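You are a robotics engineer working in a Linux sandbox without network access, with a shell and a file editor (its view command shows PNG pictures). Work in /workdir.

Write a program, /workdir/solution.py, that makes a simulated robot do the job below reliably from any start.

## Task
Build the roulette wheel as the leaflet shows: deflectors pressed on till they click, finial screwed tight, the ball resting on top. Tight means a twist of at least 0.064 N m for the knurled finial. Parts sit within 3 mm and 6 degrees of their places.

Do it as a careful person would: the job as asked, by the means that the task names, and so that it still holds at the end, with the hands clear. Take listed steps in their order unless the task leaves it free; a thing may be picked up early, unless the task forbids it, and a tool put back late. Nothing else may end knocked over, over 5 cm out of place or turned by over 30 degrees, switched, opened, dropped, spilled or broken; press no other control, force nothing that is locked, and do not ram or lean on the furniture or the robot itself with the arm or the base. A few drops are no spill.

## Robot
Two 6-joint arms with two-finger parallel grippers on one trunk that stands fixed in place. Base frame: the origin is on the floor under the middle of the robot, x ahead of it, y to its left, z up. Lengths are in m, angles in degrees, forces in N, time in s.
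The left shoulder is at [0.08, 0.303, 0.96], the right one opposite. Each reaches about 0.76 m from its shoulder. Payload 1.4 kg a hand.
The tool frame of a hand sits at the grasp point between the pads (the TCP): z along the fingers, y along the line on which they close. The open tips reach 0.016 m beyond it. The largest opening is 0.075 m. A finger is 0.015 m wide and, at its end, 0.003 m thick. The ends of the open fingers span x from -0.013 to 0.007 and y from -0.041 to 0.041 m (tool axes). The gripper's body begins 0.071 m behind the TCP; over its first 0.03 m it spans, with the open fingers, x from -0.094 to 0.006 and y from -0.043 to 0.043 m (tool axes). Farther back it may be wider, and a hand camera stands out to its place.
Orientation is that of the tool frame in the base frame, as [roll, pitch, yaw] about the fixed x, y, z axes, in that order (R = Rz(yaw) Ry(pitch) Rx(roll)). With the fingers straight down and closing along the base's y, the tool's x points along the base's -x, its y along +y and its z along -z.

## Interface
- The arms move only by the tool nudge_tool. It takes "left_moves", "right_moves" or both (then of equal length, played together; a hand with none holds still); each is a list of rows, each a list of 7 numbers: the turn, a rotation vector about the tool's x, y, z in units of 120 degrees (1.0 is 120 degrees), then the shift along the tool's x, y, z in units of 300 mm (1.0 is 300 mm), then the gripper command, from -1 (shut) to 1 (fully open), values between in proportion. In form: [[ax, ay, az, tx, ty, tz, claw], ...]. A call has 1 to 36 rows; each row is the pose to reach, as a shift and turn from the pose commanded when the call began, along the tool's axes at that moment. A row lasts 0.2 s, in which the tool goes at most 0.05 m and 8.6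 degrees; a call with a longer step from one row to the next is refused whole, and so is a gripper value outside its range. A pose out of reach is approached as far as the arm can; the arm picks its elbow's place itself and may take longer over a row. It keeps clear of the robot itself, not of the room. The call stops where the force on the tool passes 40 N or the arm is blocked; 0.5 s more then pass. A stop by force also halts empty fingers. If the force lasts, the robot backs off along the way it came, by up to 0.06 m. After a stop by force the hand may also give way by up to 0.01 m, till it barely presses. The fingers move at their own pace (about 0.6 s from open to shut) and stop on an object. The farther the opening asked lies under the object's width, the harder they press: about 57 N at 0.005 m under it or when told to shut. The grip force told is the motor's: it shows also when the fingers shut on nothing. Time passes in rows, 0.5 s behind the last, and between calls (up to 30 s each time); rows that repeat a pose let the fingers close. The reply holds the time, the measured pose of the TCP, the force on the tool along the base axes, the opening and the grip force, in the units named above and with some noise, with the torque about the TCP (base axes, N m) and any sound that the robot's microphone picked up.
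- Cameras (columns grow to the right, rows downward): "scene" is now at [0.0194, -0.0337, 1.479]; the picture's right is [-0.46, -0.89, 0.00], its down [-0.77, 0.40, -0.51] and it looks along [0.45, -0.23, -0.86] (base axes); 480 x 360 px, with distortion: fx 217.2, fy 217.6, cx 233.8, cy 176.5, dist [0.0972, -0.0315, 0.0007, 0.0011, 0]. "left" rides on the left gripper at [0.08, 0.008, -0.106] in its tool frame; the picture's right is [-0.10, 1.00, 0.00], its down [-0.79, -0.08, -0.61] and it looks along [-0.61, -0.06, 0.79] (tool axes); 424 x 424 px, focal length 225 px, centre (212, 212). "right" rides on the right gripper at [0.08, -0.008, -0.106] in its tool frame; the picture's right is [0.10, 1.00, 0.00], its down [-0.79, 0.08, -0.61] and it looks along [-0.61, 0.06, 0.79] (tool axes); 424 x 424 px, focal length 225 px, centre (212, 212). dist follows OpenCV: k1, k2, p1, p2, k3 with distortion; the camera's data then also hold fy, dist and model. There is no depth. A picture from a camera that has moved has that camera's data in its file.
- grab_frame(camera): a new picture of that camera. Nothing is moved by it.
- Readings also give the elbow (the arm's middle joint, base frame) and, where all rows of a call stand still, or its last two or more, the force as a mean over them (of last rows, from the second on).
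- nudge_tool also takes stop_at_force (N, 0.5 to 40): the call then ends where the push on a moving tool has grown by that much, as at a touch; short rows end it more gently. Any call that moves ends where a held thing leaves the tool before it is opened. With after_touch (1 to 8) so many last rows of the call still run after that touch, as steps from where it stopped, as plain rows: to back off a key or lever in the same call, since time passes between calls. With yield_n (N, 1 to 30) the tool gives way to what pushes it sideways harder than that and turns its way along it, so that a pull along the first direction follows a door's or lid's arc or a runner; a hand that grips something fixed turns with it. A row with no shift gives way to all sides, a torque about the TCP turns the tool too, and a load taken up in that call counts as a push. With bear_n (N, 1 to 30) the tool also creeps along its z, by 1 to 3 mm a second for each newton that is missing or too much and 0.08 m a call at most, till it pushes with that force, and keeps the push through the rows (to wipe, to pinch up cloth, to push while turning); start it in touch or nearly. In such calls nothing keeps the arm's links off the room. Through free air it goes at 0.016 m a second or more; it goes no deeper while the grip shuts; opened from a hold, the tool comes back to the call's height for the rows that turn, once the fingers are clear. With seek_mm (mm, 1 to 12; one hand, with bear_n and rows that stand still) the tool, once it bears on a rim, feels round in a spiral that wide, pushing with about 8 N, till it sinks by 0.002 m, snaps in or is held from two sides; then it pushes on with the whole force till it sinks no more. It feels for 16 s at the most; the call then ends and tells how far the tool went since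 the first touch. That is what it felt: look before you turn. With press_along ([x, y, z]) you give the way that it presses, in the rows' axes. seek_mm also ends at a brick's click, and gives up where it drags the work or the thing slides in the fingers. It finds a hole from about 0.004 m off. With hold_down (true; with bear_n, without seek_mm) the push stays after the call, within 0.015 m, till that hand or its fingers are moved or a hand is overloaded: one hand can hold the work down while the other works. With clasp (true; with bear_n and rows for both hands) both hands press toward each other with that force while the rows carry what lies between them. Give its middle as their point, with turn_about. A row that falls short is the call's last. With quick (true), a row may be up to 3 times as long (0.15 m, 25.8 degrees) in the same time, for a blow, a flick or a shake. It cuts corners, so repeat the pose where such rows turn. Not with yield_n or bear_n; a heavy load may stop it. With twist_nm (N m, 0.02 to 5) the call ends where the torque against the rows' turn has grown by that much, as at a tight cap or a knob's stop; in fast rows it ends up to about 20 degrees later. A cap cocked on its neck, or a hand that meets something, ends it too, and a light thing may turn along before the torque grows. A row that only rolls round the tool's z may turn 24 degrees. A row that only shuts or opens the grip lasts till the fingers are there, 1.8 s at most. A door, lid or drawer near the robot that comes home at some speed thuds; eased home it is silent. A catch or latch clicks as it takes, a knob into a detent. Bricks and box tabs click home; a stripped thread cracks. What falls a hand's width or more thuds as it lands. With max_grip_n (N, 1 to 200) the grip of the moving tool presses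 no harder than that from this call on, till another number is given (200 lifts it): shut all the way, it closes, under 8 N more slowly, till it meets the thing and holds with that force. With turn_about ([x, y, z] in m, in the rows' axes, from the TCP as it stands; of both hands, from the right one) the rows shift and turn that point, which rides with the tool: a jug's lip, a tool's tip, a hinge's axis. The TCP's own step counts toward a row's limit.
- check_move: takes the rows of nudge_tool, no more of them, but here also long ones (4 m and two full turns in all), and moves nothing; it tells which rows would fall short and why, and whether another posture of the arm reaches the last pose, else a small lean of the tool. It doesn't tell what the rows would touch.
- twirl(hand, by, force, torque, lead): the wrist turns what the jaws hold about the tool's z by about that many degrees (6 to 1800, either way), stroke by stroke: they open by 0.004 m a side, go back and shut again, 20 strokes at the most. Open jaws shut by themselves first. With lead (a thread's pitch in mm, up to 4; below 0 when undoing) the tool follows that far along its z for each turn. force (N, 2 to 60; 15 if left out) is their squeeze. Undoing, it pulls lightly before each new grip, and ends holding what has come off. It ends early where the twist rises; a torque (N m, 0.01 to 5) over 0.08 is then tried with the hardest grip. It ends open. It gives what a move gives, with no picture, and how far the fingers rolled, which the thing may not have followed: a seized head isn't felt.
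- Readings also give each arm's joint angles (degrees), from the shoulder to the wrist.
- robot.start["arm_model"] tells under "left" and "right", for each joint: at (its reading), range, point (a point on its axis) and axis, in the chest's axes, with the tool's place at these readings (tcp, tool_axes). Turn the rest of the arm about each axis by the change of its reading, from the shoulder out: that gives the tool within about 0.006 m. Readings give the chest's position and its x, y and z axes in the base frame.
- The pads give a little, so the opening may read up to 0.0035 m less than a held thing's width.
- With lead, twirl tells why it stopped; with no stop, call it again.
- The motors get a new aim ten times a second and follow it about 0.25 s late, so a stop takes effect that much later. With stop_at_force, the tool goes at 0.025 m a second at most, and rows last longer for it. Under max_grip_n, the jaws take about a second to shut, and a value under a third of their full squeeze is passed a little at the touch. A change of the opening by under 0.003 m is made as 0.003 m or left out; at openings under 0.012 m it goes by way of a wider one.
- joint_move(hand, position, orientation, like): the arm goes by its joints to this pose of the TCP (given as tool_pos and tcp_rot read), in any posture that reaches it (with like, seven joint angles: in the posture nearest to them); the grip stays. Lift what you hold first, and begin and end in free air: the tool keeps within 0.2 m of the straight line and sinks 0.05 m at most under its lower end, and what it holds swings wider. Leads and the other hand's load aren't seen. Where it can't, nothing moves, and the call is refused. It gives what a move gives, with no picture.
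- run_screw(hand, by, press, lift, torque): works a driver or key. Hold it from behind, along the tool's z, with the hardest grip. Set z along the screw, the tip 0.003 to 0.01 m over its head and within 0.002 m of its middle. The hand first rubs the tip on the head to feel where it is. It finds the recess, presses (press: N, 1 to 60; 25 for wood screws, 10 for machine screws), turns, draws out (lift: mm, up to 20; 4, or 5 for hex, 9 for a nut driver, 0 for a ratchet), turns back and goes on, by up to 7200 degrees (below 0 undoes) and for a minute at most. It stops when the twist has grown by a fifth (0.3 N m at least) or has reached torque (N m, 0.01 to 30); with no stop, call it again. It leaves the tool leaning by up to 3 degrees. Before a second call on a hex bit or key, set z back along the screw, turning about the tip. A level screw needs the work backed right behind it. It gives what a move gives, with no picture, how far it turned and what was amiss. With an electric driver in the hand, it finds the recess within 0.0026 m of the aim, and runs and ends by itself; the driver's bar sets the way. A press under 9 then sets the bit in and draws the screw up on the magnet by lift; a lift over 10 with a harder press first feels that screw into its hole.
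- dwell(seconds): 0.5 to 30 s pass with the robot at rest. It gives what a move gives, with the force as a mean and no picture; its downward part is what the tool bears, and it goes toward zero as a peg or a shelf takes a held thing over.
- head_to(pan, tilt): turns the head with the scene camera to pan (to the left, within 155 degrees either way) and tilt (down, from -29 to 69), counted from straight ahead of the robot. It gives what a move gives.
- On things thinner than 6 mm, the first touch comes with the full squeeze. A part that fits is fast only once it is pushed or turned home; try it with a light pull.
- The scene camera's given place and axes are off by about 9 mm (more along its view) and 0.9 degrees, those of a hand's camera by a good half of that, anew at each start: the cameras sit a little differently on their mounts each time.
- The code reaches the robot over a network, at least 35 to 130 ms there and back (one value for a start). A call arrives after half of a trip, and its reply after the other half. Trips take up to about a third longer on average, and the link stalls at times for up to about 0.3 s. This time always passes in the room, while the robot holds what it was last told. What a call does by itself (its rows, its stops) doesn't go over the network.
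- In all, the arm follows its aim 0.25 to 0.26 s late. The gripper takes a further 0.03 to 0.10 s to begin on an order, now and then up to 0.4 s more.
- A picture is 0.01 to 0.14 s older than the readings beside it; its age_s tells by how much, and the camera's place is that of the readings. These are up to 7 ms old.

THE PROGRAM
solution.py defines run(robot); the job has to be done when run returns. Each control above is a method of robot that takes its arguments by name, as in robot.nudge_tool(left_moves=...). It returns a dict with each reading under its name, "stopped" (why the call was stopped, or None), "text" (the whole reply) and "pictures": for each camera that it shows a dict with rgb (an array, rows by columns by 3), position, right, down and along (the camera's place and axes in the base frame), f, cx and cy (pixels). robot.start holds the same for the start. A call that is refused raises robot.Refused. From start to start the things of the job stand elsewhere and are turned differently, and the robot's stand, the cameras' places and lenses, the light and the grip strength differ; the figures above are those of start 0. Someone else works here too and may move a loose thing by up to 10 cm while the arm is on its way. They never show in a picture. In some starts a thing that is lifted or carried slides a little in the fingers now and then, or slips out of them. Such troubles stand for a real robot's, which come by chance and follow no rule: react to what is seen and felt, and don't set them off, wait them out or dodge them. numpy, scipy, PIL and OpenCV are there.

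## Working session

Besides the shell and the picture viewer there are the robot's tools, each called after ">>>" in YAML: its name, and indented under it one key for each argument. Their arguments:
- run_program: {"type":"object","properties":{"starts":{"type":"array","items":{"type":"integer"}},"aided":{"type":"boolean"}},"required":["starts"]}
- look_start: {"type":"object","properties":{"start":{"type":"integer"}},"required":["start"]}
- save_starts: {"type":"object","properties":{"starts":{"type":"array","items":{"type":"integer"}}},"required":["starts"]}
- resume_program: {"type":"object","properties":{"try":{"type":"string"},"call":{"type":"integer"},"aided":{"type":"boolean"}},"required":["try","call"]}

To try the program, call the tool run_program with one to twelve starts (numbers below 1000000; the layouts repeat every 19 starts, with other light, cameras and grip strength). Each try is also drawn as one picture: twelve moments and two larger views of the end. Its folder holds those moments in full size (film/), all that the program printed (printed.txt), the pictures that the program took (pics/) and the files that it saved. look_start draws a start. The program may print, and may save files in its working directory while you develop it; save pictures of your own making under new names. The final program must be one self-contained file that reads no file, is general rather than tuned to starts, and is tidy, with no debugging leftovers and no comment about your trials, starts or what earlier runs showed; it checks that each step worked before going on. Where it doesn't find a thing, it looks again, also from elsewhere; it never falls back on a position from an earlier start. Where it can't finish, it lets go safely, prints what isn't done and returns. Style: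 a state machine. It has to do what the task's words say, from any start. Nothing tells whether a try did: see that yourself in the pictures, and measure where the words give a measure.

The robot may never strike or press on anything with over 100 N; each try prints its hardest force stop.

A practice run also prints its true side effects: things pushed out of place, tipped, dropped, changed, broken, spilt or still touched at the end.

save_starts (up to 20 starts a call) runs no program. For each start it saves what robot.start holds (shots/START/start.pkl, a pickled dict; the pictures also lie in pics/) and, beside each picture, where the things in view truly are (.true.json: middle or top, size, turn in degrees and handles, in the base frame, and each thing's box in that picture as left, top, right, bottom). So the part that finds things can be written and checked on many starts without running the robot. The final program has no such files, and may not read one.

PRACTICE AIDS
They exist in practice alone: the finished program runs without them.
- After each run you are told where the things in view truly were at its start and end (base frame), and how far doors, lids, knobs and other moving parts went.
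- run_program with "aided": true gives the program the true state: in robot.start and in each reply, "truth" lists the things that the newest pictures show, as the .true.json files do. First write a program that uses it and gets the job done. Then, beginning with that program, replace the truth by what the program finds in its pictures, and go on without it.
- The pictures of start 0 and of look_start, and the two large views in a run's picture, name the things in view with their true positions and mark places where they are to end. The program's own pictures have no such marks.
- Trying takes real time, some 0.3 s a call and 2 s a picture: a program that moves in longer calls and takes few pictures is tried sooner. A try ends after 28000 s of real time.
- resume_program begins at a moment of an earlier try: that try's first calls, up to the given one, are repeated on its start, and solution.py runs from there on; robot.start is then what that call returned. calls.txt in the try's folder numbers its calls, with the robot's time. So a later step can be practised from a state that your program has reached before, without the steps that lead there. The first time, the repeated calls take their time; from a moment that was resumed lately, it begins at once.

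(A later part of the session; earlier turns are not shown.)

```bash
cd /workdir; cat src/a_math.py src/a_trace.py src/b_shapes.py src/c_models.py
```

```text
"""Builds the roulette wheel of the leaflet.

Lengths are in metres and angles in radians.  A pose is a 4 x 4 matrix; "true" poses are those in
the table's frame, as the cameras measure them, "read" poses those that the motors report.
"""
import math
from dataclasses import dataclass
from enum import Enum

import cv2
import numpy as np
from scipy.spatial import ConvexHull
from scipy.spatial.transform import Rotation

MM = 1e-3
DEG = math.pi / 180
TABLE = 0.735
UP = np.array([0.0, 0.0, 1.0])


# ------------------------------------------------------------------------------------ geometry

def norm(v):
    return np.linalg.norm(v, axis=-1)


def unit(v):
    return v / (norm(v)[..., None] + 1e-12)


def dot(a, b):
    return (a * b).sum(-1)


def wrap(angle, period=2 * math.pi):
    return (angle + period / 2) % period - period / 2


def heading(v):
    return np.arctan2(v[..., 1], v[..., 0])


def level(angle):
    """The horizontal unit vector with this heading."""
    return np.stack([np.cos(angle), np.sin(angle), np.zeros_like(angle, float)], -1)


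def rot(vector):
    vector = np.array(vector, float)
    return Rotation.from_rotvec(vector.reshape(-1, 3)).as_matrix().reshape(*vector.shape, 3)


def rotvec(R):
    return Rotation.from_matrix(R.reshape(-1, 3, 3).copy()).as_rotvec().reshape(R.shape[:-1])


def pose(p=(0, 0, 0), R=np.eye(3)):
    p = np.asarray(p, float)
    T = np.zeros(np.broadcast_shapes(p.shape[:-1], R.shape[:-2]) + (4, 4))
    T[..., :3, :3], T[..., :3, 3], T[..., 3, 3] = R, p, 1
    return T


def pos(T):
    return T[..., :3, 3]


def axes(T):
    return T[..., :3, :3]


def inv(T):
    R = np.swapaxes(axes(T), -1, -2)
    return pose(-(R @ T[..., :3, 3:])[..., 0], R)


def apply(T, points):
    return points @ np.swapaxes(axes(T), -1, -2) + T[..., None, :3, 3]


def moved(T, step):
    """T shifted by step[:3] and turned about its own origin by step[3:], in the outer axes."""
    step = np.asarray(step, float)
    return pose(pos(T) + step[..., :3], rot(step[..., 3:]) @ axes(T))


def gap(A, B):
    """The step that takes pose B to pose A."""
    return np.concatenate([pos(A) - pos(B), rotvec(axes(A) @ np.swapaxes(axes(B), -1, -2))], -1)


def raised(T, height):
    return pose(pos(T) + np.multiply.outer(height, UP), axes(T))


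def upright(p, yaw=0.0):
    return pose(p, rot(np.multiply.outer(yaw, UP)))


def tilt_of(T):
    return math.acos(np.clip(T[2, 2], -1, 1))


def hand_axes(yaw, pitch):
    """Fingers down, then tipped by pitch towards the heading yaw; the camera is on the other side."""
    yaw, pitch = np.broadcast_arrays(np.asarray(yaw, float), np.asarray(pitch, float))
    y = level(yaw + math.pi / 2)
    z = np.sin(pitch)[..., None] * level(yaw) - np.cos(pitch)[..., None] * UP
    return np.stack([np.cross(y, z), y, z], -1)


def grid(*ranges):
    return np.stack(np.meshgrid(*ranges, indexing='ij'), -1).reshape(-1, len(ranges))


def steps(reach, step):
    count = round(reach / step)
    return np.arange(-count, count + 1) * step


def spread(shift, turn):
    return np.repeat([shift, turn], 3).astype(float)


# ---------------------------------------------------------------------------------- kinematics

class Chain:
    """One arm's six joints: swing, shoulder, elbow, wrist pitch, wrist yaw and roll."""
    SHOULDER, UPPER, FORE, ELBOW_BEND, WRIST = 0.02, 0.264, 0.2523, 13.77 * DEG, 0.0741
    TOOL = np.array([0.044, 0.0, 0.1663])
    LOW = np.array([-140, -88, 17, -88, -88, -118]) * DEG
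    HIGH = np.array([140, 118, 175, 88, 88, 118]) * DEG
    MASSES = np.array([1.4, 1.0, 0.8, 0.9])

    def __init__(self, base):
        self.base = np.asarray(base, float)

    def frames(self, q):
        """The tool's pose, a point on each joint's axis, and the axes."""
        out, side = level(q[..., 0]), level(q[..., 0] + math.pi / 2)

        def along(angle):
            return np.sin(angle)[..., None] * out + np.cos(angle)[..., None] * UP

        shoulder = self.base + self.SHOULDER * out
        elbow = shoulder + self.UPPER * along(q[..., 1])
        wrist = elbow + self.FORE * along(q[..., 1] + q[..., 2] - self.ELBOW_BEND)
        link = along(q[..., 1:4].sum(-1))
        centre = wrist + self.WRIST * link
        hinge = np.cross(link, side)
        z = np.cos(q[..., 4:5]) * link + np.sin(q[..., 4:5]) * side
        x = -np.cos(q[..., 5:]) * hinge - np.sin(q[..., 5:]) * np.cross(z, hinge)
        R = np.stack([x, np.cross(z, x), z], -1)
        points = np.stack([self.base + 0 * out, shoulder, elbow, wrist, centre, centre], -2)
        joints = np.stack([UP + 0 * out, side, side, side, hinge, z], -2)
        return pose(centre + R @ self.TOOL, R), points, joints

    def forward(self, q):
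        return self.frames(q)[0]

    def jacobian(self, q):
        T, points, joints = self.frames(q)
        return np.hstack([np.cross(joints, pos(T) - points), joints]).T

    def weight_torques(self, q):
        T, points, joints = self.frames(q)
        p = np.moveaxis(points, -2, 0)
        centres = [(p[1] + p[2]) / 2, (p[2] + p[3]) / 2, p[4], (2 * p[4] + pos(T)) / 3]
        torques = np.zeros(q.shape)
        for centre, mass, last in zip(centres, self.MASSES, (2, 3, 4, 6)):
            torques[..., :last] -= 9.81 * mass * dot(np.cross(centre[..., None, :] - points, UP), joints)[..., :last]
        return torques

    def inverse(self, T):
        """Joint angles with the elbow up; out of reach, the elbow's angle leaves its range."""
        x, z = T[..., :3, 0], T[..., :3, 2]
        centre = pos(T) - axes(T) @ self.TOOL - self.base
        swing = heading(centre)
        out, side = level(swing), level(swing + math.pi / 2)
        lean = np.arctan2(dot(z, out), z[..., 2]) % (2 * math.pi)
        r = dot(centre, out) - self.SHOULDER - self.WRIST * np.sin(lean)
        h = centre[..., 2] - self.WRIST * np.cos(lean)
        cosine = (r * r + h * h - self.UPPER ** 2 - self.FORE ** 2) / (2 * self.UPPER * self.FORE)
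        bend = np.arccos(np.clip(cosine, -1, 1))
        shoulder = np.arctan2(r, h) - np.arctan2(self.FORE * np.sin(bend),
                                                 self.UPPER + self.FORE * np.cos(bend))
        elbow = bend + self.ELBOW_BEND - np.maximum(cosine - 1, 0)
        hinge = unit(np.cross(z, side))
        roll = np.arctan2(-dot(x, np.cross(z, hinge)), -dot(x, hinge))
        yaw = np.arcsin(np.clip(dot(z, side), -1, 1))
        return np.stack([swing, shoulder, elbow, lean - shoulder - elbow, yaw, roll], -1)

    def slack(self, q):
        """How far the joints are from the ends of their ranges."""
        return np.minimum(q - self.LOW, self.HIGH - q).min(-1)

    @staticmethod
    def strain(q):
        """A cost for a nearly straight elbow, at which the joints' friction reads as a great force."""
        return (np.maximum(52 * DEG - q[..., 2], 0) / (16 * DEG)) ** 2


def trace(*items):
    print(*[f'{x:.2f}' if isinstance(x, float) else x for x in items])


# -------------------------------------------------------------------------------------- shapes
# A solid tells its signed distance from points, and the edges that it shows to an eye, as rows of
# point, tangent and side: 1 or -1 where it is known which side of the edge is brighter, else 0.

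NO_EDGES = np.zeros((0, 7))


def line_edge(a, b, spacing, side=0):
    count = max(1, round(norm(b - a) / spacing))
    points = a + np.outer((np.arange(count) + 0.5) / count, b - a)
    return np.column_stack([points, np.tile(unit(b - a), (count, 1)), np.full(count, side)])


def ring_edge(radius, height, spacing, side=0):
    count = int(np.clip(2 * math.pi * radius / spacing, 10, 100))
    angle = np.arange(count) * 2 * math.pi / count
    return np.column_stack([radius * level(angle) + height * UP, level(angle + math.pi / 2),
                            np.full(count, side)])


def carry_edges(T, edges):
    return np.column_stack([apply(T, edges[:, :3]), edges[:, 3:6] @ axes(T).T, edges[:, 6]])


class Lathe:
    """A solid of revolution, from its outline: radius and height in mm, anticlockwise.

    A third number marks a corner that shows as an edge, and gives its side (1: brighter inside).
    """
    CELL, MARGIN = 0.1 * MM, 30

    def __init__(self, *outline, sides=True):
        self.sides = sides
        self.corners = np.array([c[:2] for c in outline], float) * MM
        self.creases = [(c[0] * MM, c[1] * MM, c[2]) for c in outline if len(c) > 2]
        cells = np.round(self.corners / self.CELL).astype(np.int32) + self.MARGIN
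        cells[self.corners[:, 0] == 0, 0] = 0
        solid = np.zeros(cells.max(0)[::-1] + self.MARGIN, np.uint8)
        cv2.fillPoly(solid, [cells], 1)
        self.map = self.CELL * (cv2.distanceTransform(1 - solid, cv2.DIST_L2, 5)
                                - cv2.distanceTransform(solid, cv2.DIST_L2, 5))
        self.points = np.vstack([ring_edge(r, z, 4 * MM)[:, :3] for r, z in self.corners])

    def distance(self, p):
        column = np.hypot(p[..., 0], p[..., 1]) / self.CELL + self.MARGIN
        row = p[..., 2] / self.CELL + self.MARGIN
        i, j = np.clip(row, 0, len(self.map) - 1), np.minimum(column, self.map.shape[1] - 1)
        near = self.map[(i + 0.5).astype(int), (j + 0.5).astype(int)]
        beyond = np.hypot(row - i, column - j) * self.CELL
        return np.where(beyond > 0, np.hypot(near, beyond), near)

    def edges(self, eye, spacing):
        found = [NO_EDGES] + [ring_edge(r, z, spacing, side) for r, z, side in self.creases]
        for (r0, z0), (r1, z1) in zip(self.corners, np.roll(self.corners, -1, 0)):
            if self.sides and z1 - z0 > 2 * MM:
                cosine = (r0 + (r1 - r0) / (z1 - z0) * (eye[2] - z0)) / max(norm(eye[:2]), 1e-6)
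                for sign in (1, -1) if abs(cosine) < 1 else ():
                    out = level(heading(eye) + sign * math.acos(cosine))
                    found.append(line_edge(r0 * out + z0 * UP, r1 * out + z1 * UP, spacing))
        return np.vstack(found)


class Block:
    """The convex hull of some corners, given in mm."""

    def __init__(self, corners, spacing=4 * MM):
        hull = ConvexHull(np.array(corners, float) * MM)
        self.corners = hull.points
        self.planes = np.unique(hull.equations.round(6), axis=0)
        self.creases = [hull.points[np.delete(hull.simplices[face], k)]
                        for face, others in enumerate(hull.neighbors) for k, other in enumerate(others)
                        if other > face and hull.equations[face, :3] @ hull.equations[other, :3] < 0.97]
        self.points = np.vstack([self.corners, self.edges(None, spacing)[:, :3]])

    def distance(self, p):
        return (p @ self.planes[:, :3].T + self.planes[:, 3]).max(-1)

    def edges(self, eye, spacing):
        return np.vstack([line_edge(a, b, spacing) for a, b in self.creases])


class Ball:
    def __init__(self, radius, side=0):
        self.radius, self.side = radius * MM, side
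        self.points = self.radius * unit(np.array([p for p in np.ndindex(3, 3, 3) if p != (1, 1, 1)]) - 1.0)

    def distance(self, p):
        return norm(p) - self.radius

    def edges(self, eye, spacing):
        height = self.radius ** 2 / max(norm(eye), 1.1 * self.radius)
        ring = ring_edge(math.sqrt(self.radius ** 2 - height ** 2), height, spacing, self.side)
        return carry_edges(pose(R=swing_onto(UP, eye)), ring)


class Wire:
    """Straight edges alone, for things whose volume does not matter."""

    def __init__(self, lines):
        self.lines = np.array(lines, float)
        self.points = self.lines.reshape(-1, 3)

    def distance(self, p):
        return np.ones(p.shape[:-1])

    def edges(self, eye, spacing):
        return np.vstack([line_edge(a, b, spacing) for a, b in self.lines])


def swing_onto(a, b):
    """The least rotation that turns direction a into direction b."""
    axis = np.cross(a, b)
    return rot(unit(axis) * np.arctan2(norm(axis), dot(a, b))[..., None])


class Shape:
    """A union of solids, each given alone or with its pose."""

    def __init__(self, *solids):
        self.solids = [s if isinstance(s, tuple) else (s, np.eye(4)) for s in solids]
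        self.points = np.vstack([apply(T, solid.points) for solid, T in self.solids])
        self.centre = (self.points.min(0) + self.points.max(0)) / 2
        self.reach = norm(self.points - self.centre).max()

    def distance(self, p):
        return np.min([solid.distance((p - pos(T)) @ axes(T)) for solid, T in self.solids], 0)

    def hides(self, points, eye):
        """Which of the points this shape hides from the eye."""
        ray = unit(eye - points)
        nearest = dot(self.centre - points, ray)
        half = np.sqrt(np.maximum(self.reach ** 2 - dot(self.centre - points, self.centre - points)
                                  + nearest ** 2, 0))
        enter, leave = np.maximum(nearest - half, 0), np.minimum(nearest + half, norm(eye - points))
        hidden = leave > enter
        along = enter[hidden, None] + np.outer((leave - enter)[hidden], np.linspace(0.08, 1, 40) ** 1.7)
        inside = self.distance(points[hidden, None] + along[..., None] * ray[hidden, None]) < -0.3 * MM
        hidden[hidden] = inside.any(1)
        return hidden

    def edges(self, eye, spacing):
        edges = np.vstack([carry_edges(T, solid.edges((eye - pos(T)) @ axes(T), spacing))
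                           for solid, T in self.solids])
        return edges[~self.hides(edges[:, :3], eye)]


def box(xs, ys, zs):
    return [(x, y, z) for x in xs for y in ys for z in zs]


def at_mm(x, y, z, turn=(0, 0, 0)):
    return pose(np.array([x, y, z]) * MM, rot(turn))


# ----------------------------------------------------------------- the kit, the leaflet, the hand

QUARTERS = np.arange(4) * math.pi / 2
PEG_RADIUS, PEG_BASE, SPINDLE_TOP = 104 * MM, 50.4 * MM, 124 * MM

DISH = Lathe((0, 0), (120, 0), (136, 15), (139, 40), (139, 60), (132, 65), (124.2, 62, 1),
             (122, 53), (87.5, 43.8, -1), (87.5, 8), (0, 8), sides=False)
SPINDLE = Lathe((0, 8), (5, 8), (5, 112), (3, 114), (3, 124), (0, 124), sides=False)
PEGS = [(Lathe((0, -1), (5.55, -1), (5.55, 0, 0), (0, 0)), pose(PEG_RADIUS * level(a) + PEG_BASE * UP))
        for a in QUARTERS]
BOWL = Shape(DISH, SPINDLE, *PEGS)
BARE_BOWL, PEGS_ALONE = Shape(DISH), Shape(*PEGS)
LEAFLET = Shape(Block(box((-210, 210), (-96.5, 96.5), (0,)) + box((-210, 210), (56.5,), (265,)), 0.02))

SPACER = Shape(Lathe((5.1, 0), (11, 0, 0), (11.1, 11.8, 0), (5.1, 11.4, -1)))
BEARING = Shape(Lathe((5, 0), (15, 0), (15, 10, 0), (11.9, 10, 0), (7.4, 10, 0), (4.9, 9.4, 0)))
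WHEEL = Shape(Lathe((5, 0), (85, 0, 0), (85, 10, 0), (48.5, 10, 0), (12.2, 10), (12.2, 34, 0), (5, 34, 0)))
CONE = Shape(Lathe((12.3, 0), (49, 0), (49, 2, 0), (18.3, 16, 0), (17.3, 28, 0), (12.3, 28, 0)))
TURRET = Shape(Lathe((5.2, 0), (18.2, 0, 0), (18.2, 2, 0), (11, 7.4, 0), (11, 21), (14.5, 23.5), (14.5, 25, 0),
                     (5.2, 25, 0)))
CROSS = Shape(
    Lathe((5.4, 0), (11.4, 0, 0), (11.4, 10, 0), (5.4, 10, 0)),
    *[(Lathe((0, 10), (2.3, 10), (2.3, 38), (0, 38)), pose(5.3 * MM * UP, swing_onto(UP, level(a))))
      for a in QUARTERS + math.pi / 4],
    *[(Ball(4.5), pose(41.3 * MM * level(a) + 5.3 * MM * UP)) for a in QUARTERS + math.pi / 4])
COLLAR = Shape(Lathe((5.3, 0), (10, 0, 0), (10.2, 6.9, 0), (5.3, 6.7, 0)))
FINIAL = Shape(Lathe((3, 0), (13.1, 0, 0), (13.1, 17.4, 0), (9.2, 24, 0), (5.5, 24, 0), (0, 18), (0, 14), (3, 14)))
BALL = Shape((Ball(8.1, 1), at_mm(0, 0, 8)))
STAND = Shape(Lathe((0, 0), (16, 0), (16, 4, 0), (7.3, 4, 0), (7.3, 12, 0), (0, 9)))


def diamond(length, flank, width, height):
    return box((-length, length), (0,), (height,)) + box((-flank, flank), (-width, width), (height,))


DEFLECTOR = Shape(Block(diamond(12.7, 4.1, 6.2, 0) + diamond(12.7, 4.1, 6.2, 7) + diamond(9.3, 2.9, 4.4, 10.3)))

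# The hand, in the tool's frame; a finger's y counts from its pad.
FULL_OPENING, TIP = 0.075, 0.016
FINGER = Block([(6.4, 0, 16), (6.4, 3, 16), (-7.2, 0, 16), (-7.2, 3, 16), (6, 7.5, -11), (6, 23, -48),
                (9.4, 22, -56), (6, 0, -56), (-62, 0, -48), (-62, 20, -52)])
FINGER_LINES = np.array([[(5.8, 3.2, 13.4), (5.8, 6.8, -6.8)], [(5.8, 8.7, -13.8), (5.85, 21.25, -44.0)],
                         [(6.6, 22.45, -49.1), (9.0, 21.3, -54.2)], [(3.0, -0.4, 14.25), (-4.5, -0.2, 14.4)],
                         [(-9.6, -0.05, 11.75), (-40.3, 1.5, -23.4)]]) * MM
PALM_LINE = np.array([(4.4, -19, -75), (4.6, 34, -75)]) * MM
PALM = Block(box((-94, 6), (-46, 46), (-58, -101)), 8 * MM)
MOTOR = Block(box((-74, -14), (-30, 30), (-101, -200)), 15 * MM)
CAMERA = Block(box((103.5,), (-10, 10), (-124, -136)) + box((92,), (-24, 24), (-110, -140))
               + box((70,), (-28, 28), (-100, -140)), 8 * MM)
CAMERA_BAR = Block(box((-14, 80), (-12, 12), (-110, -122)), 10 * MM)


def sides(points, opening):
    """Points of one finger, for both fingers."""
    return [(points + [0, opening / 2, 0]) * [1, sign, 1] for sign in (1, -1)]


def hand_points(opening):
    return np.vstack(sides(FINGER.points, opening) + [b.points for b in (PALM, MOTOR, CAMERA, CAMERA_BAR)]
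                     + [grid(np.arange(-80, 0, 14), np.arange(-35, 36, 14), [-68]) * MM])


@dataclass(eq=False)
class Thing:
    """A shape at a place: on the table, or relative to the arm or thing that carries it."""
    shape: Shape
    place: np.ndarray = None
    carrier: object = None
    name: str = 'bowl'

    @property
    def pose(self):
        return self.carrier.pose @ self.place if self.carrier else self.place

    @property
    def centre(self):
        return apply(self.pose, self.shape.centre[None])[0]

    def local(self, points):
        T = self.pose
        return (points - pos(T)) @ axes(T)

    def hides(self, points, eye):
        return self.shape.hides(self.local(points), self.local(eye))

    def hand_over(self, carrier):
        T = self.pose
        self.carrier, self.place = carrier, inv(carrier.pose) @ T if carrier else T


def clearance(points, things, enough=0.03):
    """The least distance from the things for each set of points, told up to `enough`."""
    least = np.full(points.shape[:-1], float(enough))
    for thing in things:
        near = norm(points - thing.centre) < thing.shape.reach + enough
        if near.any():
            least[near] = np.minimum(least[near], thing.shape.distance(thing.local(points[near])))
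    return least.min(-1)


def orange(image):
    """From 0 to 1: how much a colour is that of light wood or brass."""
    r, g, b = np.moveaxis(image, -1, 0)
    return np.clip(np.minimum((g - b) / 0.15, (r - g) / 0.12) / (r + 25), 0, 1) * np.clip(r / 70, 0, 1)


def red(image):
    r, g, b = np.moveaxis(image, -1, 0)
    return np.clip(np.minimum((r - 2 * g + np.minimum(g, b)) / 0.25, (r - b) / 0.15 - 1.3 * (r + 25)) / (r + 25), 0, 1)


def green(image):
    r, g, b = np.moveaxis(image, -1, 0)
    return np.clip((g - np.maximum(r, b)) / (g + 25) / 0.15 - 0.3, 0, 1)


def white(image):
    return np.log(image.min(-1) + 10) / 1.2


def jagged(image):
    """Bare metal has no colour of its own, but it shows corners and glints."""
    light = cv2.GaussianBlur(np.log(image.mean(-1) + 30), (0, 0), 0.8)
    corners = np.sqrt(np.maximum(cv2.cornerMinEigenVal(light, 5), 0))
    glint = cv2.dilate(light, np.ones((9, 9))) - cv2.medianBlur(np.uint8(40 * light), 41) / 40
    return np.clip((corners - 2 * np.median(corners)) / 0.04, 0, 1) * np.clip(glint / 0.12 - 0.4, 0, 1)


@dataclass(eq=False)
class Kind:
    """A kind of part: how it looks, how it is held and where it goes.  Lengths are given in mm."""
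    name: str
    shape: Shape
    paint: object          # its colour,
    ring: tuple            # and the radius and height of a circle on it that shows this colour
    least: float           # the score from which a fit counts
    width: float           # between the fingers
    lows: tuple            # how far above its base the fingertips may be
    seat: float            # the height of its base in the bowl
    gate: float = 124      # the top of what it goes over
    copies: int = 36       # in how many turns it looks alike
    yaws: tuple = (0,)     # the ways to grip it within one such turn, in degrees
    leans: tuple = ()      # how else than flat it may lie, in degrees
    floors: tuple = (0,)   # how high above the table it may rest

    def __post_init__(self):
        self.ring, self.width, self.lows, self.seat, self.gate, self.floors = (
            np.multiply(length, MM) for length in (self.ring, self.width, self.lows, self.seat, self.gate, self.floors))
        self.period = 2 * math.pi / self.copies
        self.radius, self.height = norm(self.shape.points[:, :2]).max(), self.shape.points[:, 2].max()
        self.yaw, self.pitch, low = (grid(self.yaws, np.arange(-35, 63, 4), self.lows) * [DEG, DEG, 1]).T
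        R, edge = hand_axes(self.yaw, self.pitch), 3 * MM * np.clip(self.pitch / (20 * DEG), -1, 1)
        rise = low + (6.8 * MM - abs(edge)) * abs(np.sin(self.pitch))
        self.pinch = low - self.lows[0]
        self.drop = max(0.0, 0.046 - self.seat - self.lows[0])    # any deeper, the spindle would meet the palm
        self.turns = upright((0, 0, 0), np.arange(self.copies) * self.period)
        self.grasps = self.turns[:, None] @ pose(np.outer(rise, UP) - edge[:, None] * R[..., 0] - TIP * R[..., 2], R)

    def rests(self, place, flat):
        """The poses in which it may lie at a place on the table: flat, or else leaning."""
        yaws = np.arange(0, self.period - DEG, 12 * DEG) if self.copies > 1 else [0]
        leaning = np.multiply(self.leans, DEG), np.arange(12) * 30 * DEG
        lean, yaw, floor = grid(*(([0], yaws) if flat else leaning), self.floors).T
        R = rot(np.outer(yaw, UP)) @ rot(np.outer(lean, [0, 1, 0]))
        T = pose(place - R @ self.shape.centre, R)
        return raised(T, TABLE + floor - apply(T, self.shape.points)[..., 2].min(-1))


# The plainest come first: what is found is masked in the search for the rest.
KINDS = {kind.name: kind for kind in (
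    Kind('wheel', WHEEL, red, (62, 10), 0.45, 24.4, (16, 27), 30, copies=1, yaws=tuple(range(0, 360, 10))),
    Kind('cone', CONE, orange, (30, 10), 0.75, 35, (18,), 40, gate=64, leans=(9,)),
    Kind('turret', TURRET, orange, (9, 13), 0.5, 28, (14,), 68, leans=(9, 24, 90)),
    Kind('finial', FINIAL, orange, (7, 12), 0.5, 26.2, (5,), 113, leans=(24, 90)),
    Kind('bearing', BEARING, red, (10, 10), 0.6, 30, (2.5,), 20),
    Kind('collar', COLLAR, red, (7.5, 7), 0.75, 20, (2,), 104),
    Kind('ball', BALL, white, (3, 16), 1.15, 16, (4.5,), 134.8, gate=134.8, floors=(10, 0)),
    Kind('spacer', SPACER, white, (8, 12), 0.9, 22, (2.5,), 8, leans=(90,)),
    Kind('cross', CROSS, jagged, (9, 10), 0.5, 22.8, (2.5,), 93, copies=4),
    Kind('deflector', DEFLECTOR, jagged, (5, 7), 0.4, 12.4, (2,), 50.2, gate=56.2, copies=2, yaws=(0, 36, -36)))}


class Part(Thing):
    def __init__(self, kind):
        super().__init__(kind.shape)
        self.kind, self.name = kind, kind.name
        self.grasp = self.gripped = None

    @property
    def askew(self):
        return tilt_of(self.pose) > 4 * DEG and self.name != 'ball'
```

```bash
cd /workdir; cat src/d_vision.py
```

```text
# -------------------------------------------------------------------------------------- vision

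def sample(image, pixels):
    """Bilinear values of an image at an array of (column, row) positions."""
    flat = pixels.reshape(-1, 2).astype(np.float32)
    padded = np.vstack([flat, np.zeros((-len(flat) % 1024 + 1024, 2), np.float32)]).reshape(-1, 1024, 2)
    values = cv2.remap(image, padded, None, cv2.INTER_LINEAR, borderMode=cv2.BORDER_REPLICATE)
    return values.reshape(padded.size // 2, -1)[:len(flat)].reshape(*pixels.shape[:-1], -1)


class View:
    """A picture with the pose of its pinhole camera."""

    def __init__(self, rgb, camera, focal, centre):
        self.image = rgb.astype(np.float32)
        self.camera, self.focal, self.centre = camera, focal, np.asarray(centre, float)
        self.open = np.zeros(rgb.shape[:2], np.uint8)
        self.open[3:-3, 3:-3] = 1
        self.fields = {}
        self.grain = 1.5 * np.median(np.abs(cv2.Laplacian(self.image, cv2.CV_32F))) / 4.5

    @property
    def eye(self):
        return pos(self.camera)

    def project(self, points):
        local = (points - self.eye) @ axes(self.camera)
        return local[..., :2] / np.maximum(local[..., 2:], 1e-3) * self.focal + self.centre

    def land(self, pixels, height):
        """Where the rays of these pixels meet a level plane."""
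        flat = (np.asarray(pixels, float) - self.centre) / self.focal
        rays = np.concatenate([flat, np.ones_like(flat[..., :1])], -1) @ axes(self.camera).T
        return self.eye + rays * (height - self.eye[2]) / np.minimum(rays[..., 2:], -1e-3)

    def cover(self, points, margin=2):
        """Leaves out the part of the picture that the convex hull of these points takes up."""
        hull = cv2.convexHull(np.int32(np.clip(self.project(points), -9999, 9999).round()))
        cv2.fillConvexPoly(self.open, hull, 0)
        cv2.polylines(self.open, [hull], True, 0, 2 * margin + 1)

    def cover_shape(self, shape, T, margin=3):
        for solid, place in shape.solids:
            points = apply(T @ place, solid.points)
            points = points[(points - self.eye) @ self.camera[:3, 2] > 0.02]
            if len(points):
                self.cover(points, margin)
        self.fields = {}

    def shows(self, pixels):
        return sample(self.open, pixels)[..., 0] > 0

    def in_sight(self, points, others):
        seen = self.shows(self.project(points))
        for other in others:
            seen[seen] = ~other.hides(points[seen], self.eye)
        return seen

    def takes_in(self, places):
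        """Which places of the table it sees from near and steeply enough to tell small things."""
        near = norm(places - self.eye) < min(0.46, 2 * (self.eye[2] - TABLE))
        return near & (abs(self.project(places) - self.centre).max(-1) < self.centre.max())

    def field(self, blur):
        """The direction of the edge at each pixel, as its doubled angle, whatever the contrast."""
        if blur not in self.fields:
            gx, gy = (cv2.Sobel(self.image, cv2.CV_32F, *d, scale=0.125) for d in ((1, 0), (0, 1)))
            xx, yy, xy = dot(gx, gx), dot(gy, gy), dot(gx, gy)
            energy = cv2.GaussianBlur(xx + yy, (0, 0), 1.5) + 2 + 4 * self.grain ** 2
            angles = np.dstack([xx - yy, 2 * xy]) * (self.open / energy)[..., None]
            self.fields[blur] = cv2.GaussianBlur(angles.astype(np.float32), (0, 0), blur)
        return self.fields[blur]

    def outline(self, shape, T, others=(), every=2.5, whole=False):
        """The edges that the shape shows at this pose, in its own frame, `every` pixels apart."""
        eye = (self.eye - pos(T)) @ axes(T)
        edges = shape.edges(eye, every * norm(eye - shape.centre) / self.focal)
        return edges if whole else edges[self.in_sight(apply(T, edges[:, :3]), others)]

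    def trace(self, edges, T):
        """Pixels and normals of the edges; a normal points to the brighter side, where known."""
        pixels = self.project(apply(T, edges[:, :3]))
        along = unit(self.project(apply(T, edges[:, :3] + 1e-4 * edges[:, 3:6])) - pixels)
        return pixels, along[..., ::-1] * [1, -1] * np.where(edges[:, 6:] < 0, -1, 1)

    def agreement(self, pixels, normals, blur):
        """From -1 to 1: how well the picture's edges run along the given ones."""
        f, (x, y) = sample(self.field(blur), pixels), np.moveaxis(normals, -1, 0)
        return f[..., 0] * (x * x - y * y) + f[..., 1] * 2 * x * y

    def score(self, edges, T, blur=0.7):
        return self.agreement(*self.trace(edges, T), blur).sum(-1) / max(len(edges), 1)

    def score_shifts(self, edges, T, shifts, blur):
        normals = self.trace(edges, T)[1]
        pixels = self.project(apply(T, edges[:, :3]) + shifts[:, None])
        return self.agreement(pixels, normals, blur).sum(-1) / max(len(edges), 1)

    def edge_offsets(self, pixels, normals, sided, reach):
        """How far along each normal the likeliest edge lies, and its strength."""
        span = np.arange(-reach - 1.5, reach + 1.51, 0.25)
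        line = pixels[:, None] + span[:, None] * normals[:, None]
        across = normals[:, None, ::-1] * [1, -1]
        profile = sum(sample(self.image, line + k * across) for k in (-1, 0, 1)) / 3
        change, span = profile[:, 6:] - profile[:, :-6], span[3:-3]
        strength = np.where(sided[:, None] & (change.sum(-1) < 0), 0, norm(change))
        peak = np.zeros(strength.shape, bool)
        peak[:, 2:-2] = (strength[:, 2:-2] >= strength[:, 1:-3]) & (strength[:, 2:-2] > strength[:, 3:-1])
        best = np.argmax(peak * np.sqrt(strength) * np.exp(-0.5 * (span / (0.8 * reach)) ** 2), 1)
        rows, found = np.arange(len(best)), best > 0
        a, b, c = (strength[rows, np.maximum(best, 2) + k] for k in (-2, 0, 2))
        return span[best] + 0.5 * np.clip(0.5 * (a - c) / np.minimum(a - 2 * b + c, -1e-6), -1, 1), b * found

    def equations(self, edges, T, reach):
        """Linear equations for the step that lays the edges on the picture's."""
        pixels, normals = self.trace(edges, T)
        offsets, strength = self.edge_offsets(pixels, normals, edges[:, 6] != 0, reach)
        points = apply(T, edges[:, :3])
        depth = (points - self.eye) @ self.camera[:3, 2]
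        slope = np.column_stack([self.focal * normals, -dot(normals, pixels - self.centre)])
        slope = (slope / depth[:, None]) @ axes(self.camera).T
        weights = strength ** 2 / (strength ** 2 + (4 + 4 * self.grain) ** 2)
        return np.hstack([slope, np.cross(points - pos(T), slope)]), offsets, weights


@dataclass
class Fit:
    pose: np.ndarray
    covariance: np.ndarray
    score: float
    count: int


def fit(sights, start, prior, covariance, reaches, others=(), noise=0.5):
    """Refines a pose on the edges in (view, shape) pairs, from a prior pose and its covariance."""
    T, known = start, np.linalg.inv(covariance)
    total = known
    for reach in reaches:
        outlines = [(view, view.outline(shape, T, others)) for view, shape in sights]
        if sum(len(edges) for _, edges in outlines) < 8:
            return Fit(start, covariance, 0.0, 0)
        J, offsets, weights = map(np.concatenate, zip(*[view.equations(edges, T, reach)
                                                        for view, edges in outlines if len(edges)]))
        step = np.zeros(6)
        for scale in np.linspace(1, 0.3, 4) * reach:
            w = weights / (1 + ((offsets - J @ step) / scale) ** 2) / noise ** 2
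            total = known + (J.T * w) @ J
            step = np.linalg.solve(total, J.T @ (w * offsets) + known @ gap(prior, T))
        T = moved(T, step)
    score = sum(view.score(edges, T) * len(edges) for view, edges in outlines) / len(J)
    return Fit(T, np.linalg.inv(total), float(score), len(J))


def search(view, shape, prior, covariance, others=(), count=1200):
    """The pose that fits best within the prior's spread: draws, keeps the best and draws round them."""
    size = view.focal * shape.reach / norm(view.eye - pos(prior))
    edges = view.outline(shape, prior, others, every=np.clip(size / 15, 2, 9))
    if len(edges) < 8:
        return Fit(prior, covariance, 0.0, 0)
    sizes, directions = np.linalg.eigh(covariance)
    root = (directions * np.sqrt(np.maximum(sizes, 0))).T
    draws = np.random.default_rng(0).normal(size=(count, 6))
    blur = float(np.clip(view.focal * math.sqrt(np.trace(covariance[:2, :2])) / norm(view.eye - pos(prior)) / 5, 1, 3))
    kept = np.zeros((1, 6))
    for scale in (1.6, 0.5, 0.2, 0.08):
        tried = np.resize(kept, draws.shape) + scale * draws
        scores = view.score(edges, moved(prior, tried @ root), round(max(1, blur * min(2 * scale, 1))))
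        kept = tried[np.argsort(0.004 * dot(tried, tried) - scores)[:count // 40]]
    return fit([(view, shape)], moved(prior, kept[0] @ root), prior, covariance, (2.5, 1.5, 1.5), others)


def misreading(eye, thing):
    """The covariance of what a picture gets wrong about a thing, above all a small one's distance."""
    ray = thing.centre - eye
    blur = 0.3 * norm(ray) / 225
    covariance = variances(spread(blur, blur / thing.shape.reach))
    covariance[:3, :3] += np.outer(ray, ray) * (blur / thing.shape.reach) ** 2
    return covariance


def variances(*sigmas):
    return np.diag(np.hstack(sigmas) ** 2)


def standing(shift, turn):
    """The covariance of a pose that rests flat on the table."""
    return variances([shift, shift, 0.2 * MM, 0.1 * DEG, 0.1 * DEG, turn])


def camera_of(picture):
    R = np.column_stack([picture['right'], picture['down'], picture['along']])
    return pose(picture['position'], Rotation.from_matrix(R).as_matrix())


def head_view(picture):
    f, centre = picture['f'], np.array([picture['cx'], picture['cy']]) - 0.5
    lens = np.array([[f, 0, centre[0]], [0, picture.get('fy', f), centre[1]], [0, 0, 1]])
    square = np.array([[f, 0, centre[0]], [0, f, centre[1]], [0, 0, 1]])
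    rgb = cv2.undistort(picture['rgb'], lens, np.asarray(picture.get('dist', np.zeros(5))), None, square)
    return View(rgb, camera_of(picture), f, centre)


def fit_mount(nominal, views):
    """The camera's pose on the hand, from the fingers' edges in its views."""
    sights = []
    for view in views:
        lines = np.vstack(sides(FINGER_LINES, view.opening) + [PALM_LINE[None]])
        sights.append((View(view.image, np.eye(4), view.focal, view.centre), Shape(Wire(apply(inv(nominal), lines)))))
    shifts = grid(steps(9 * MM, MM), steps(9 * MM, MM), steps(24 * MM, 1.5 * MM))
    scores = sum(view.score_shifts(view.outline(shape, np.eye(4), every=7), np.eye(4), shifts, 1.5)
                 for view, shape in sights[:3])
    found = fit(sights, pose(shifts[scores.argmax()]), np.eye(4), variances(spread(8 * MM, 0.4 * DEG)),
                (3, 2, 1.5, 1.5))
    return nominal @ inv(found.pose), found.score


def spot_bowl(view):
    """The bowl in a picture from afar: a ring of light wood, dark within and without."""
    places = grid(np.arange(0.1, 1.0, 0.008), np.arange(-1.0, 1.0, 0.008), [TABLE])
    places = places[view.shows(view.project(places))]
    wood = (orange(view.image) * view.open).astype(np.float32)

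    def share(radius, height):
        ring = radius * level(np.arange(24) * math.pi / 12) + height * UP
        return sample(wood, view.project(places[:, None] + ring)).mean((1, 2))

    scores = share(0.106, 0.052) - (share(0.06, 0.045) + share(0.155, 0.06)) / 2
    T = pose(places[scores.argmax()])
    found = fit([(view, BOWL)], T, T, variances([0.03, 0.03, 2 * MM], [0.01] * 3), (3, 2, 1.5))
    return pos(found.pose), scores.max()


def spot_leaflet(view, bowl):
    """The leaflet behind the bowl: a bright leaning rectangle that faces it."""
    light = np.log(view.image.min(-1) + 20).astype(np.float32)
    u, v = grid(np.linspace(-1, 1, 9), np.linspace(-1, 1, 7)).T
    rim = np.maximum(abs(u), abs(v)) == 1

    def face(grow):
        up = 0.5 + v[rim] * (0.5 + grow / 0.306)
        return np.column_stack([u[rim] * (0.21 + grow), 0.153 * up - 0.0965, 0.265 * up])

    def contrast(T, width):
        inner, outer = (sample(light, view.project(apply(T, face(g))))[..., 0] for g in (-width, width))
        return np.clip(inner - outer, -0.3, 0.8).mean(-1)

    yaw, aside, back = grid(heading(bowl) - math.pi / 2 + steps(100, 4) * DEG,
                            steps(0.21, 0.015), np.arange(0.24, 0.44, 0.015)).T
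    T = upright(bowl + aside[:, None] * level(yaw) + back[:, None] * level(yaw + math.pi / 2), yaw)
    best = T[contrast(T, 0.016).argmax()]
    for size, width in ((0.005, 0.009), (0.002, 0.005)):
        x, y, yaw = grid(steps(4, 1), steps(4, 1), steps(4, 1)).T * size
        T = moved(best, np.column_stack([x, y, 0 * x, 0 * x, 0 * x, 4 * yaw]))
        scores = contrast(T, width)
        best = T[scores.argmax()]
    return best, scores.max()


def likely_places(view, kind, count):
    """Places on the table that have more of a kind's colour than their surroundings."""
    paint, ring = np.float32(kind.paint(view.image)), level(np.arange(20) * math.pi / 10)
    places = grid(view.eye[0] + steps(0.36, 3 * MM), view.eye[1] + steps(0.36, 3 * MM), [TABLE])
    places = places[view.takes_in(places)]

    def mean(radius):
        pixels = view.project(places[:, None] + radius * ring + kind.ring[1] * UP)
        shown = view.shows(pixels)
        return (sample(paint, pixels)[..., 0] * shown).sum(1) / np.maximum(shown.sum(1), 1), shown.mean(1)

    (inner, inner_shown), (outer, outer_shown) = mean(kind.ring[0]), mean(kind.radius + 8 * MM)
    contrast = (inner - outer) * (inner_shown > 0.55) * (outer_shown > 0.25)
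    for _ in range(count):
        if contrast.max(initial=0) > 0.4:
            place = places[contrast.argmax()]
            contrast[norm(places - place) < np.clip(kind.radius, 0.02, 0.04)] = 0
            yield place


def spot_part(view, kind, place):
    """The best fit of a kind of part near a place, however it rests there."""
    span = np.clip(0.6 * kind.shape.reach, 7 * MM, 15 * MM)
    shifts = grid(steps(span, 1.2 * MM), steps(span, 1.2 * MM), [0])
    every = np.clip(view.focal * kind.shape.reach / norm(view.eye - place) / 8, 2, 9)

    def coarse(T):
        scores = view.score_shifts(view.outline(kind.shape, T, every=every, whole=True), T, shifts, 1.0)
        return scores.max(), pose(pos(T) + shifts[scores.argmax()], axes(T))

    def fine(T, lean):
        found = fit([(view, kind.shape)], T, T, variances([4 * MM, 4 * MM, 3 * MM, lean, lean, 10 * DEG]),
                    (2.5, 1.5, 1.5))
        found.score *= min(1, found.count / (0.7 * len(view.outline(kind.shape, found.pose, whole=True))))
        return found

    def best(flat):
        starts = sorted(map(coarse, kind.rests(place, flat)), key=lambda start: -start[0])
        return max((fine(T, (1 if flat else 8) * DEG) for _, T in starts[:2]), key=lambda found: found.score)

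    flat = best(True)
    leaning = best(False) if kind.leans else flat
    return leaning if leaning.score > flat.score + 0.1 and tilt_of(leaning.pose) > 4 * DEG else flat


def green_pocket(view, T):
    """Where the green pocket lies on a wheel at this pose; None if it does not show."""
    angles = np.arange(360) * DEG
    pixels = view.project(apply(T, np.multiply.outer([0.056, 0.061, 0.066], level(angles)) + 10 * MM * UP))
    share = (green(sample(view.image, pixels)) * view.shows(pixels)).mean(0)
    near = abs(wrap(angles - angles[:, None])) < 8 * DEG
    sums = near @ share
    return heading((share * near[sums.argmax()]) @ level(angles)) if sums.max() > 4 else None
```

```bash
cd /workdir; cat src/e_arm.py
```

```text
# --------------------------------------------------------------------------- calibration and arms

class Trouble(Exception):
    """A step did not work out as planned."""


class Calibration:
    """A Kalman filter over the errors of both arms' readings and the places of the things seen.

    An arm's errors: six joint offsets, shift and tilt of its base, the give of three joints under
    weight, a step in the tool's frame, and what is left over in each joint at the present posture.
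    """
    LEFT_OVER = np.full(6, 0.12 * DEG)
    SIGMAS = np.hstack([np.array([0.8, 0.6, 0.6, 2.5, 1.5, 4]) * DEG, [5 * MM] * 3, [0.3 * DEG, 0.5 * DEG],
                        [0.001, 0.002, 0.003], spread(0.8 * MM, 0.25 * DEG), LEFT_OVER])
    SIZE = len(SIGMAS)

    def __init__(self):
        self.errors = np.zeros((2, self.SIZE))
        self.errors[:, 10:14] = -0.7 * DEG, 0.0008, 0, 0.0055
        self.things, self.postures = [], np.zeros((2, 6))
        self.covariance = variances(self.SIGMAS, self.SIGMAS)

    def span(self, item):
        if isinstance(item, Thing):
            return 2 * self.SIZE + 6 * self.things.index(item) + np.arange(6)
        return item.index * self.SIZE + np.arange(self.SIZE)

    def put(self, thing, T, covariance):
        """Starts afresh with a thing at about this pose."""
        if thing not in self.things:
            self.things.append(thing)
            self.covariance = np.pad(self.covariance, (0, 6))
        span = self.span(thing)
        thing.carrier, thing.place = None, T
        self.covariance[span], self.covariance[:, span] = 0, 0
        self.covariance[np.ix_(span, span)] = covariance

    def hand(self, arm, q, errors=None):
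        """The true pose of the tool at these angles of the joints."""
        e = self.errors[arm.index] if errors is None else errors
        bent = q + e[..., :6] + e[..., 20:]
        bent[..., 1:4] += e[..., 11:14] * arm.chain.weight_torques(q)[..., 1:4]
        base = pose(arm.chain.base + e[..., 6:9], rot(e[..., 9:11] @ np.eye(2, 3))) @ pose(-arm.chain.base)
        return base @ arm.chain.forward(bent) @ pose(e[..., 14:17], rot(e[..., 17:20]))

    def visit(self, arm, q):
        """Turns to another posture: what was left over at the last one fades as the joints move on."""
        keep, rest = math.exp(-norm(q - self.postures[arm.index]) / (40 * DEG)), self.span(arm)[-6:]
        self.postures[arm.index] = q
        self.errors[arm.index, -6:] *= keep
        self.covariance[rest] *= keep
        self.covariance[:, rest] *= keep
        self.covariance[rest, rest] += (1 - keep ** 2) * self.LEFT_OVER ** 2

    def slopes(self, view, thing):
        """How a thing seems to step in a view with each of the unknowns."""
        hands = self.hand(view.arm, view.links, self.errors[view.arm.index] + 1e-5 * np.eye(self.SIZE))
        slopes = np.zeros((6, len(self.covariance)))
        slopes[:, self.span(view.arm)] = gap(view.hand @ inv(hands) @ thing.pose, thing.pose).T / 1e-5
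        slopes[:, self.span(thing)] = np.eye(6)
        return slopes

    def doubt(self, view, thing):
        """How far from its pose a thing may seem to be in a view."""
        view.recall()
        slopes = self.slopes(view, thing)
        return slopes @ self.covariance @ slopes.T + misreading(view.eye, thing)

    def learn(self, view, thing, found):
        """Takes in a fit that began from the thing's pose and its doubt."""
        doubt = self.doubt(view, thing)
        gain = self.covariance @ self.slopes(view, thing).T @ np.linalg.inv(doubt)
        change = gain @ gap(found.pose, thing.pose)
        self.covariance -= gain @ (doubt - found.covariance) @ gain.T
        self.errors += change[:2 * self.SIZE].reshape(2, -1)
        for other, step in zip(self.things, change[2 * self.SIZE:].reshape(-1, 6)):
            if other.place is not None and not other.carrier:
                other.place = moved(other.place, step)
        view.recall()

    def save(self):
        return self.errors.copy(), self.covariance.copy(), self.postures.copy(), [t.place for t in self.things]

    def restore(self, saved):
        self.errors, self.covariance, self.postures, places = saved
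        for thing, place in zip(self.things, places):
            thing.place = place


class HandView(View):
    """A picture of a hand's camera, which keeps the posture that it was taken in."""

    def __init__(self, arm, picture):
        super().__init__(picture['rgb'], None, picture['f'], (picture['cx'] - 0.5, picture['cy'] - 0.5))
        self.arm, self.links, self.opening = arm, arm.links, arm.opening
        self.recall()

    def recall(self):
        """Brings the camera's pose up to date with the calibration."""
        self.arm.calibration.visit(self.arm, self.links)
        self.hand = self.arm.calibration.hand(self.arm, self.links)
        self.camera = self.hand @ self.arm.mount

    def without_hand(self):
        self.recall()
        for corners in sides(FINGER.corners, self.opening) + [PALM.corners]:
            self.cover(apply(self.hand, corners))
        self.fields = {}
        return self

    def share_in_sight(self, thing):
        """How much of a thing's outline lies in the open part of the picture, if it is near enough."""
        self.recall()
        edges = self.outline(thing.shape, thing.pose, every=5, whole=True)
        points = apply(thing.pose, edges[:, :3])
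        return np.mean(self.shows(self.project(points)) & (norm(points - self.eye) < 0.5)) if len(points) else 0.0

    def spot(self, kind, place):
        """The best fit of a kind of part near a place, with its pose in the hand's frame."""
        found = spot_part(self, kind, place)
        found.pose = inv(self.hand) @ found.pose
        return found


class Arm:
    """One arm: its readings, its command, its camera, and its moves in true poses."""
    ROW_SHIFT, ROW_TURN, MOST_ROWS = 0.04, 7.5 * DEG, 36
    PLAY = np.array([0.14, 0, 0, 0, 0.09, 0.04]) * DEG
    STIFFNESS = np.array([80, 80, 80, 10, 10, 10])
    DEAD = PLAY + np.array([0.14, 0.32, 0.18, 0.14, 0.16, 0.18]) * DEG

    def __init__(self, robot, side, calibration):
        self.robot, self.side, self.calibration = robot, side, calibration
        self.index, self.sign = (0, 1) if side == 'left' else (1, -1)
        self.chain = Chain(np.add(robot.start['chest position'], [0.06, 0.3 * self.sign, 0]))
        self.q, self.play, self.sounds = None, np.zeros(6), ''
        self.take(robot.start)
        self.command, self.sag, self.taken_up = self.read, np.zeros(6), np.zeros(6)
        self.claw = 1.0
        self.held = None
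        self.mount = self.first_mount = inv(self.read) @ camera_of(robot.start['pictures'][side])

    def take(self, reply):
        self.reply = reply
        turn = Rotation.from_euler('xyz', reply[self.side + '_tcp_rot'], degrees=True)
        self.read = pose(reply[self.side + '_tool_pos'], turn.as_matrix())
        self.opening = reply[self.side + '_gripper_width']
        self.force = np.array(reply[self.side + '_force'])
        self.sounds += str(reply.get('heard') or '')
        before, self.q = self.q, self.chain.inverse(self.read)
        if before is not None:
            self.play = np.clip(self.play - (self.q - before), -self.PLAY, self.PLAY)
        self.calibration.visit(self, self.links)

    @property
    def links(self):
        """The joints' angles, which trail the motors' by their play."""
        return self.q + self.play

    @property
    def pose(self):
        return self.calibration.hand(self, self.links)

    def distance(self, places):
        return norm((places - self.chain.base)[..., :2])

    def joints_for(self, T):
        """The joints' angles at which the tool has this true pose."""
        read = T @ inv(self.pose) @ self.read
        for _ in range(3):
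            q = self.chain.inverse(read)
            read = T @ inv(self.calibration.hand(self, q)) @ self.chain.forward(q)
        return self.chain.inverse(read)

    def reaches(self, T):
        """The joints' slack at true poses."""
        return self.chain.slack(self.joints_for(T))

    def send(self, commands, touching=False, **options):
        """Runs through commanded poses, a row each.  In free air, notes how the joints sag."""
        for first in range(0, len(commands), self.MOST_ROWS):
            batch = np.array(commands[first:first + self.MOST_ROWS])
            relative = inv(self.command) @ batch
            rows = np.column_stack([rotvec(axes(relative)) / (120 * DEG), pos(relative) / 0.3,
                                    np.full(len(batch), self.claw)])
            self.take(self.robot.nudge_tool(**{self.side + '_moves': rows.tolist()}, **options))
            for turn in np.diff(self.chain.inverse(np.array([self.command, *batch])), axis=0):
                self.taken_up = np.clip(self.taken_up + turn, -self.DEAD, self.DEAD)
            self.command = batch[-1]
            if self.reply['stopped']:
                self.command = self.read
                return False
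        if not touching:
            self.sag += 0.7 * (self.chain.inverse(self.command) - self.links - self.taken_up - self.sag)
        return True

    def eased(self, path, pace=1.0):
        """The poses of path(0..1) in rows that begin and end gently."""
        fine = gap(path(np.linspace(0, 1, 21)[1:]), path(np.linspace(0, 1, 21)[:-1]))
        rows = 20 * max(norm(fine[:, :3]).max() / self.ROW_SHIFT, norm(fine[:, 3:]).max() / self.ROW_TURN) / pace
        speeds = np.ones(max(1, math.ceil(rows)))
        if len(speeds) > 1:
            speeds = np.hstack([0.4, speeds, 0.5, 0.15])
        return path(np.cumsum(speeds) / speeds.sum())

    def swing(self, goal, pace=1.0):
        """Goes to a posture, straight in the joints' space."""
        q = self.chain.inverse(self.command)
        if not self.send(self.eased(lambda u: self.chain.forward(q + np.outer(u, goal + self.sag - q)), pace)):
            raise Trouble(f'the {self.side} arm was stopped: {self.reply["stopped"]}')

    def glide(self, command, pace=1.0, **options):
        """Moves the commanded pose in a straight line."""
        step = gap(command, self.command)
        return self.send(self.eased(lambda u: moved(self.command, np.outer(u, step)), pace), **options)

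    def line(self, T, pace=0.3, push=(0, 0, 0), **options):
        """Takes the tool straight to a true pose, there to push with the fingertips by a force."""
        goal = self.joints_for(T)
        take_up = np.clip(self.taken_up + 3 * (goal - self.links), -self.DEAD, self.DEAD)
        give = np.hstack([push, np.cross(TIP * T[:3, 2], push)]) @ self.chain.jacobian(goal) / self.STIFFNESS
        return self.glide(self.chain.forward(goal + self.sag + take_up + give), pace, **options)

    def miss(self, T):
        """How far the fingertips are from a pose; height counts less, a degree as a millimetre."""
        tips = pose([0, 0, TIP])
        step = gap(T @ tips, self.pose @ tips)
        return max(norm(step[:2]), abs(step[2]) / 1.5, norm(step[3:] * [1, 1, 0.5]) * 0.7 * MM / DEG)

    def settle(self, T, within=0.7 * MM, tries=7):
        """Moves and corrects till the soft joints have truly brought the tool to a pose."""
        for _ in range(tries):
            if self.miss(T) < within:
                break
            self.line(T)

    def rise(self, height, **options):
        self.line(raised(self.pose, height), **options)

    def set_opening(self, opening, **options):
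        self.claw = float(np.clip(2 * opening / FULL_OPENING - 1, -1, 1))
        self.send([self.command] * 2, touching=True, **options)

    def picture(self):
        return HandView(self, self.robot.grab_frame(camera=self.side)['pictures'][self.side])

    def view(self):
        return self.picture().without_hand()

    def clearance(self, T, things, floor=0.0):
        """How near the hand, with what it holds, comes to the things at true poses."""
        points = hand_points(self.opening)
        if self.held:
            points = np.vstack([points, apply(self.held.place, self.held.shape.points)])
        points = apply(T, points)
        return np.minimum(clearance(points, things), points[..., 2].min(-1) - TABLE - floor)
```

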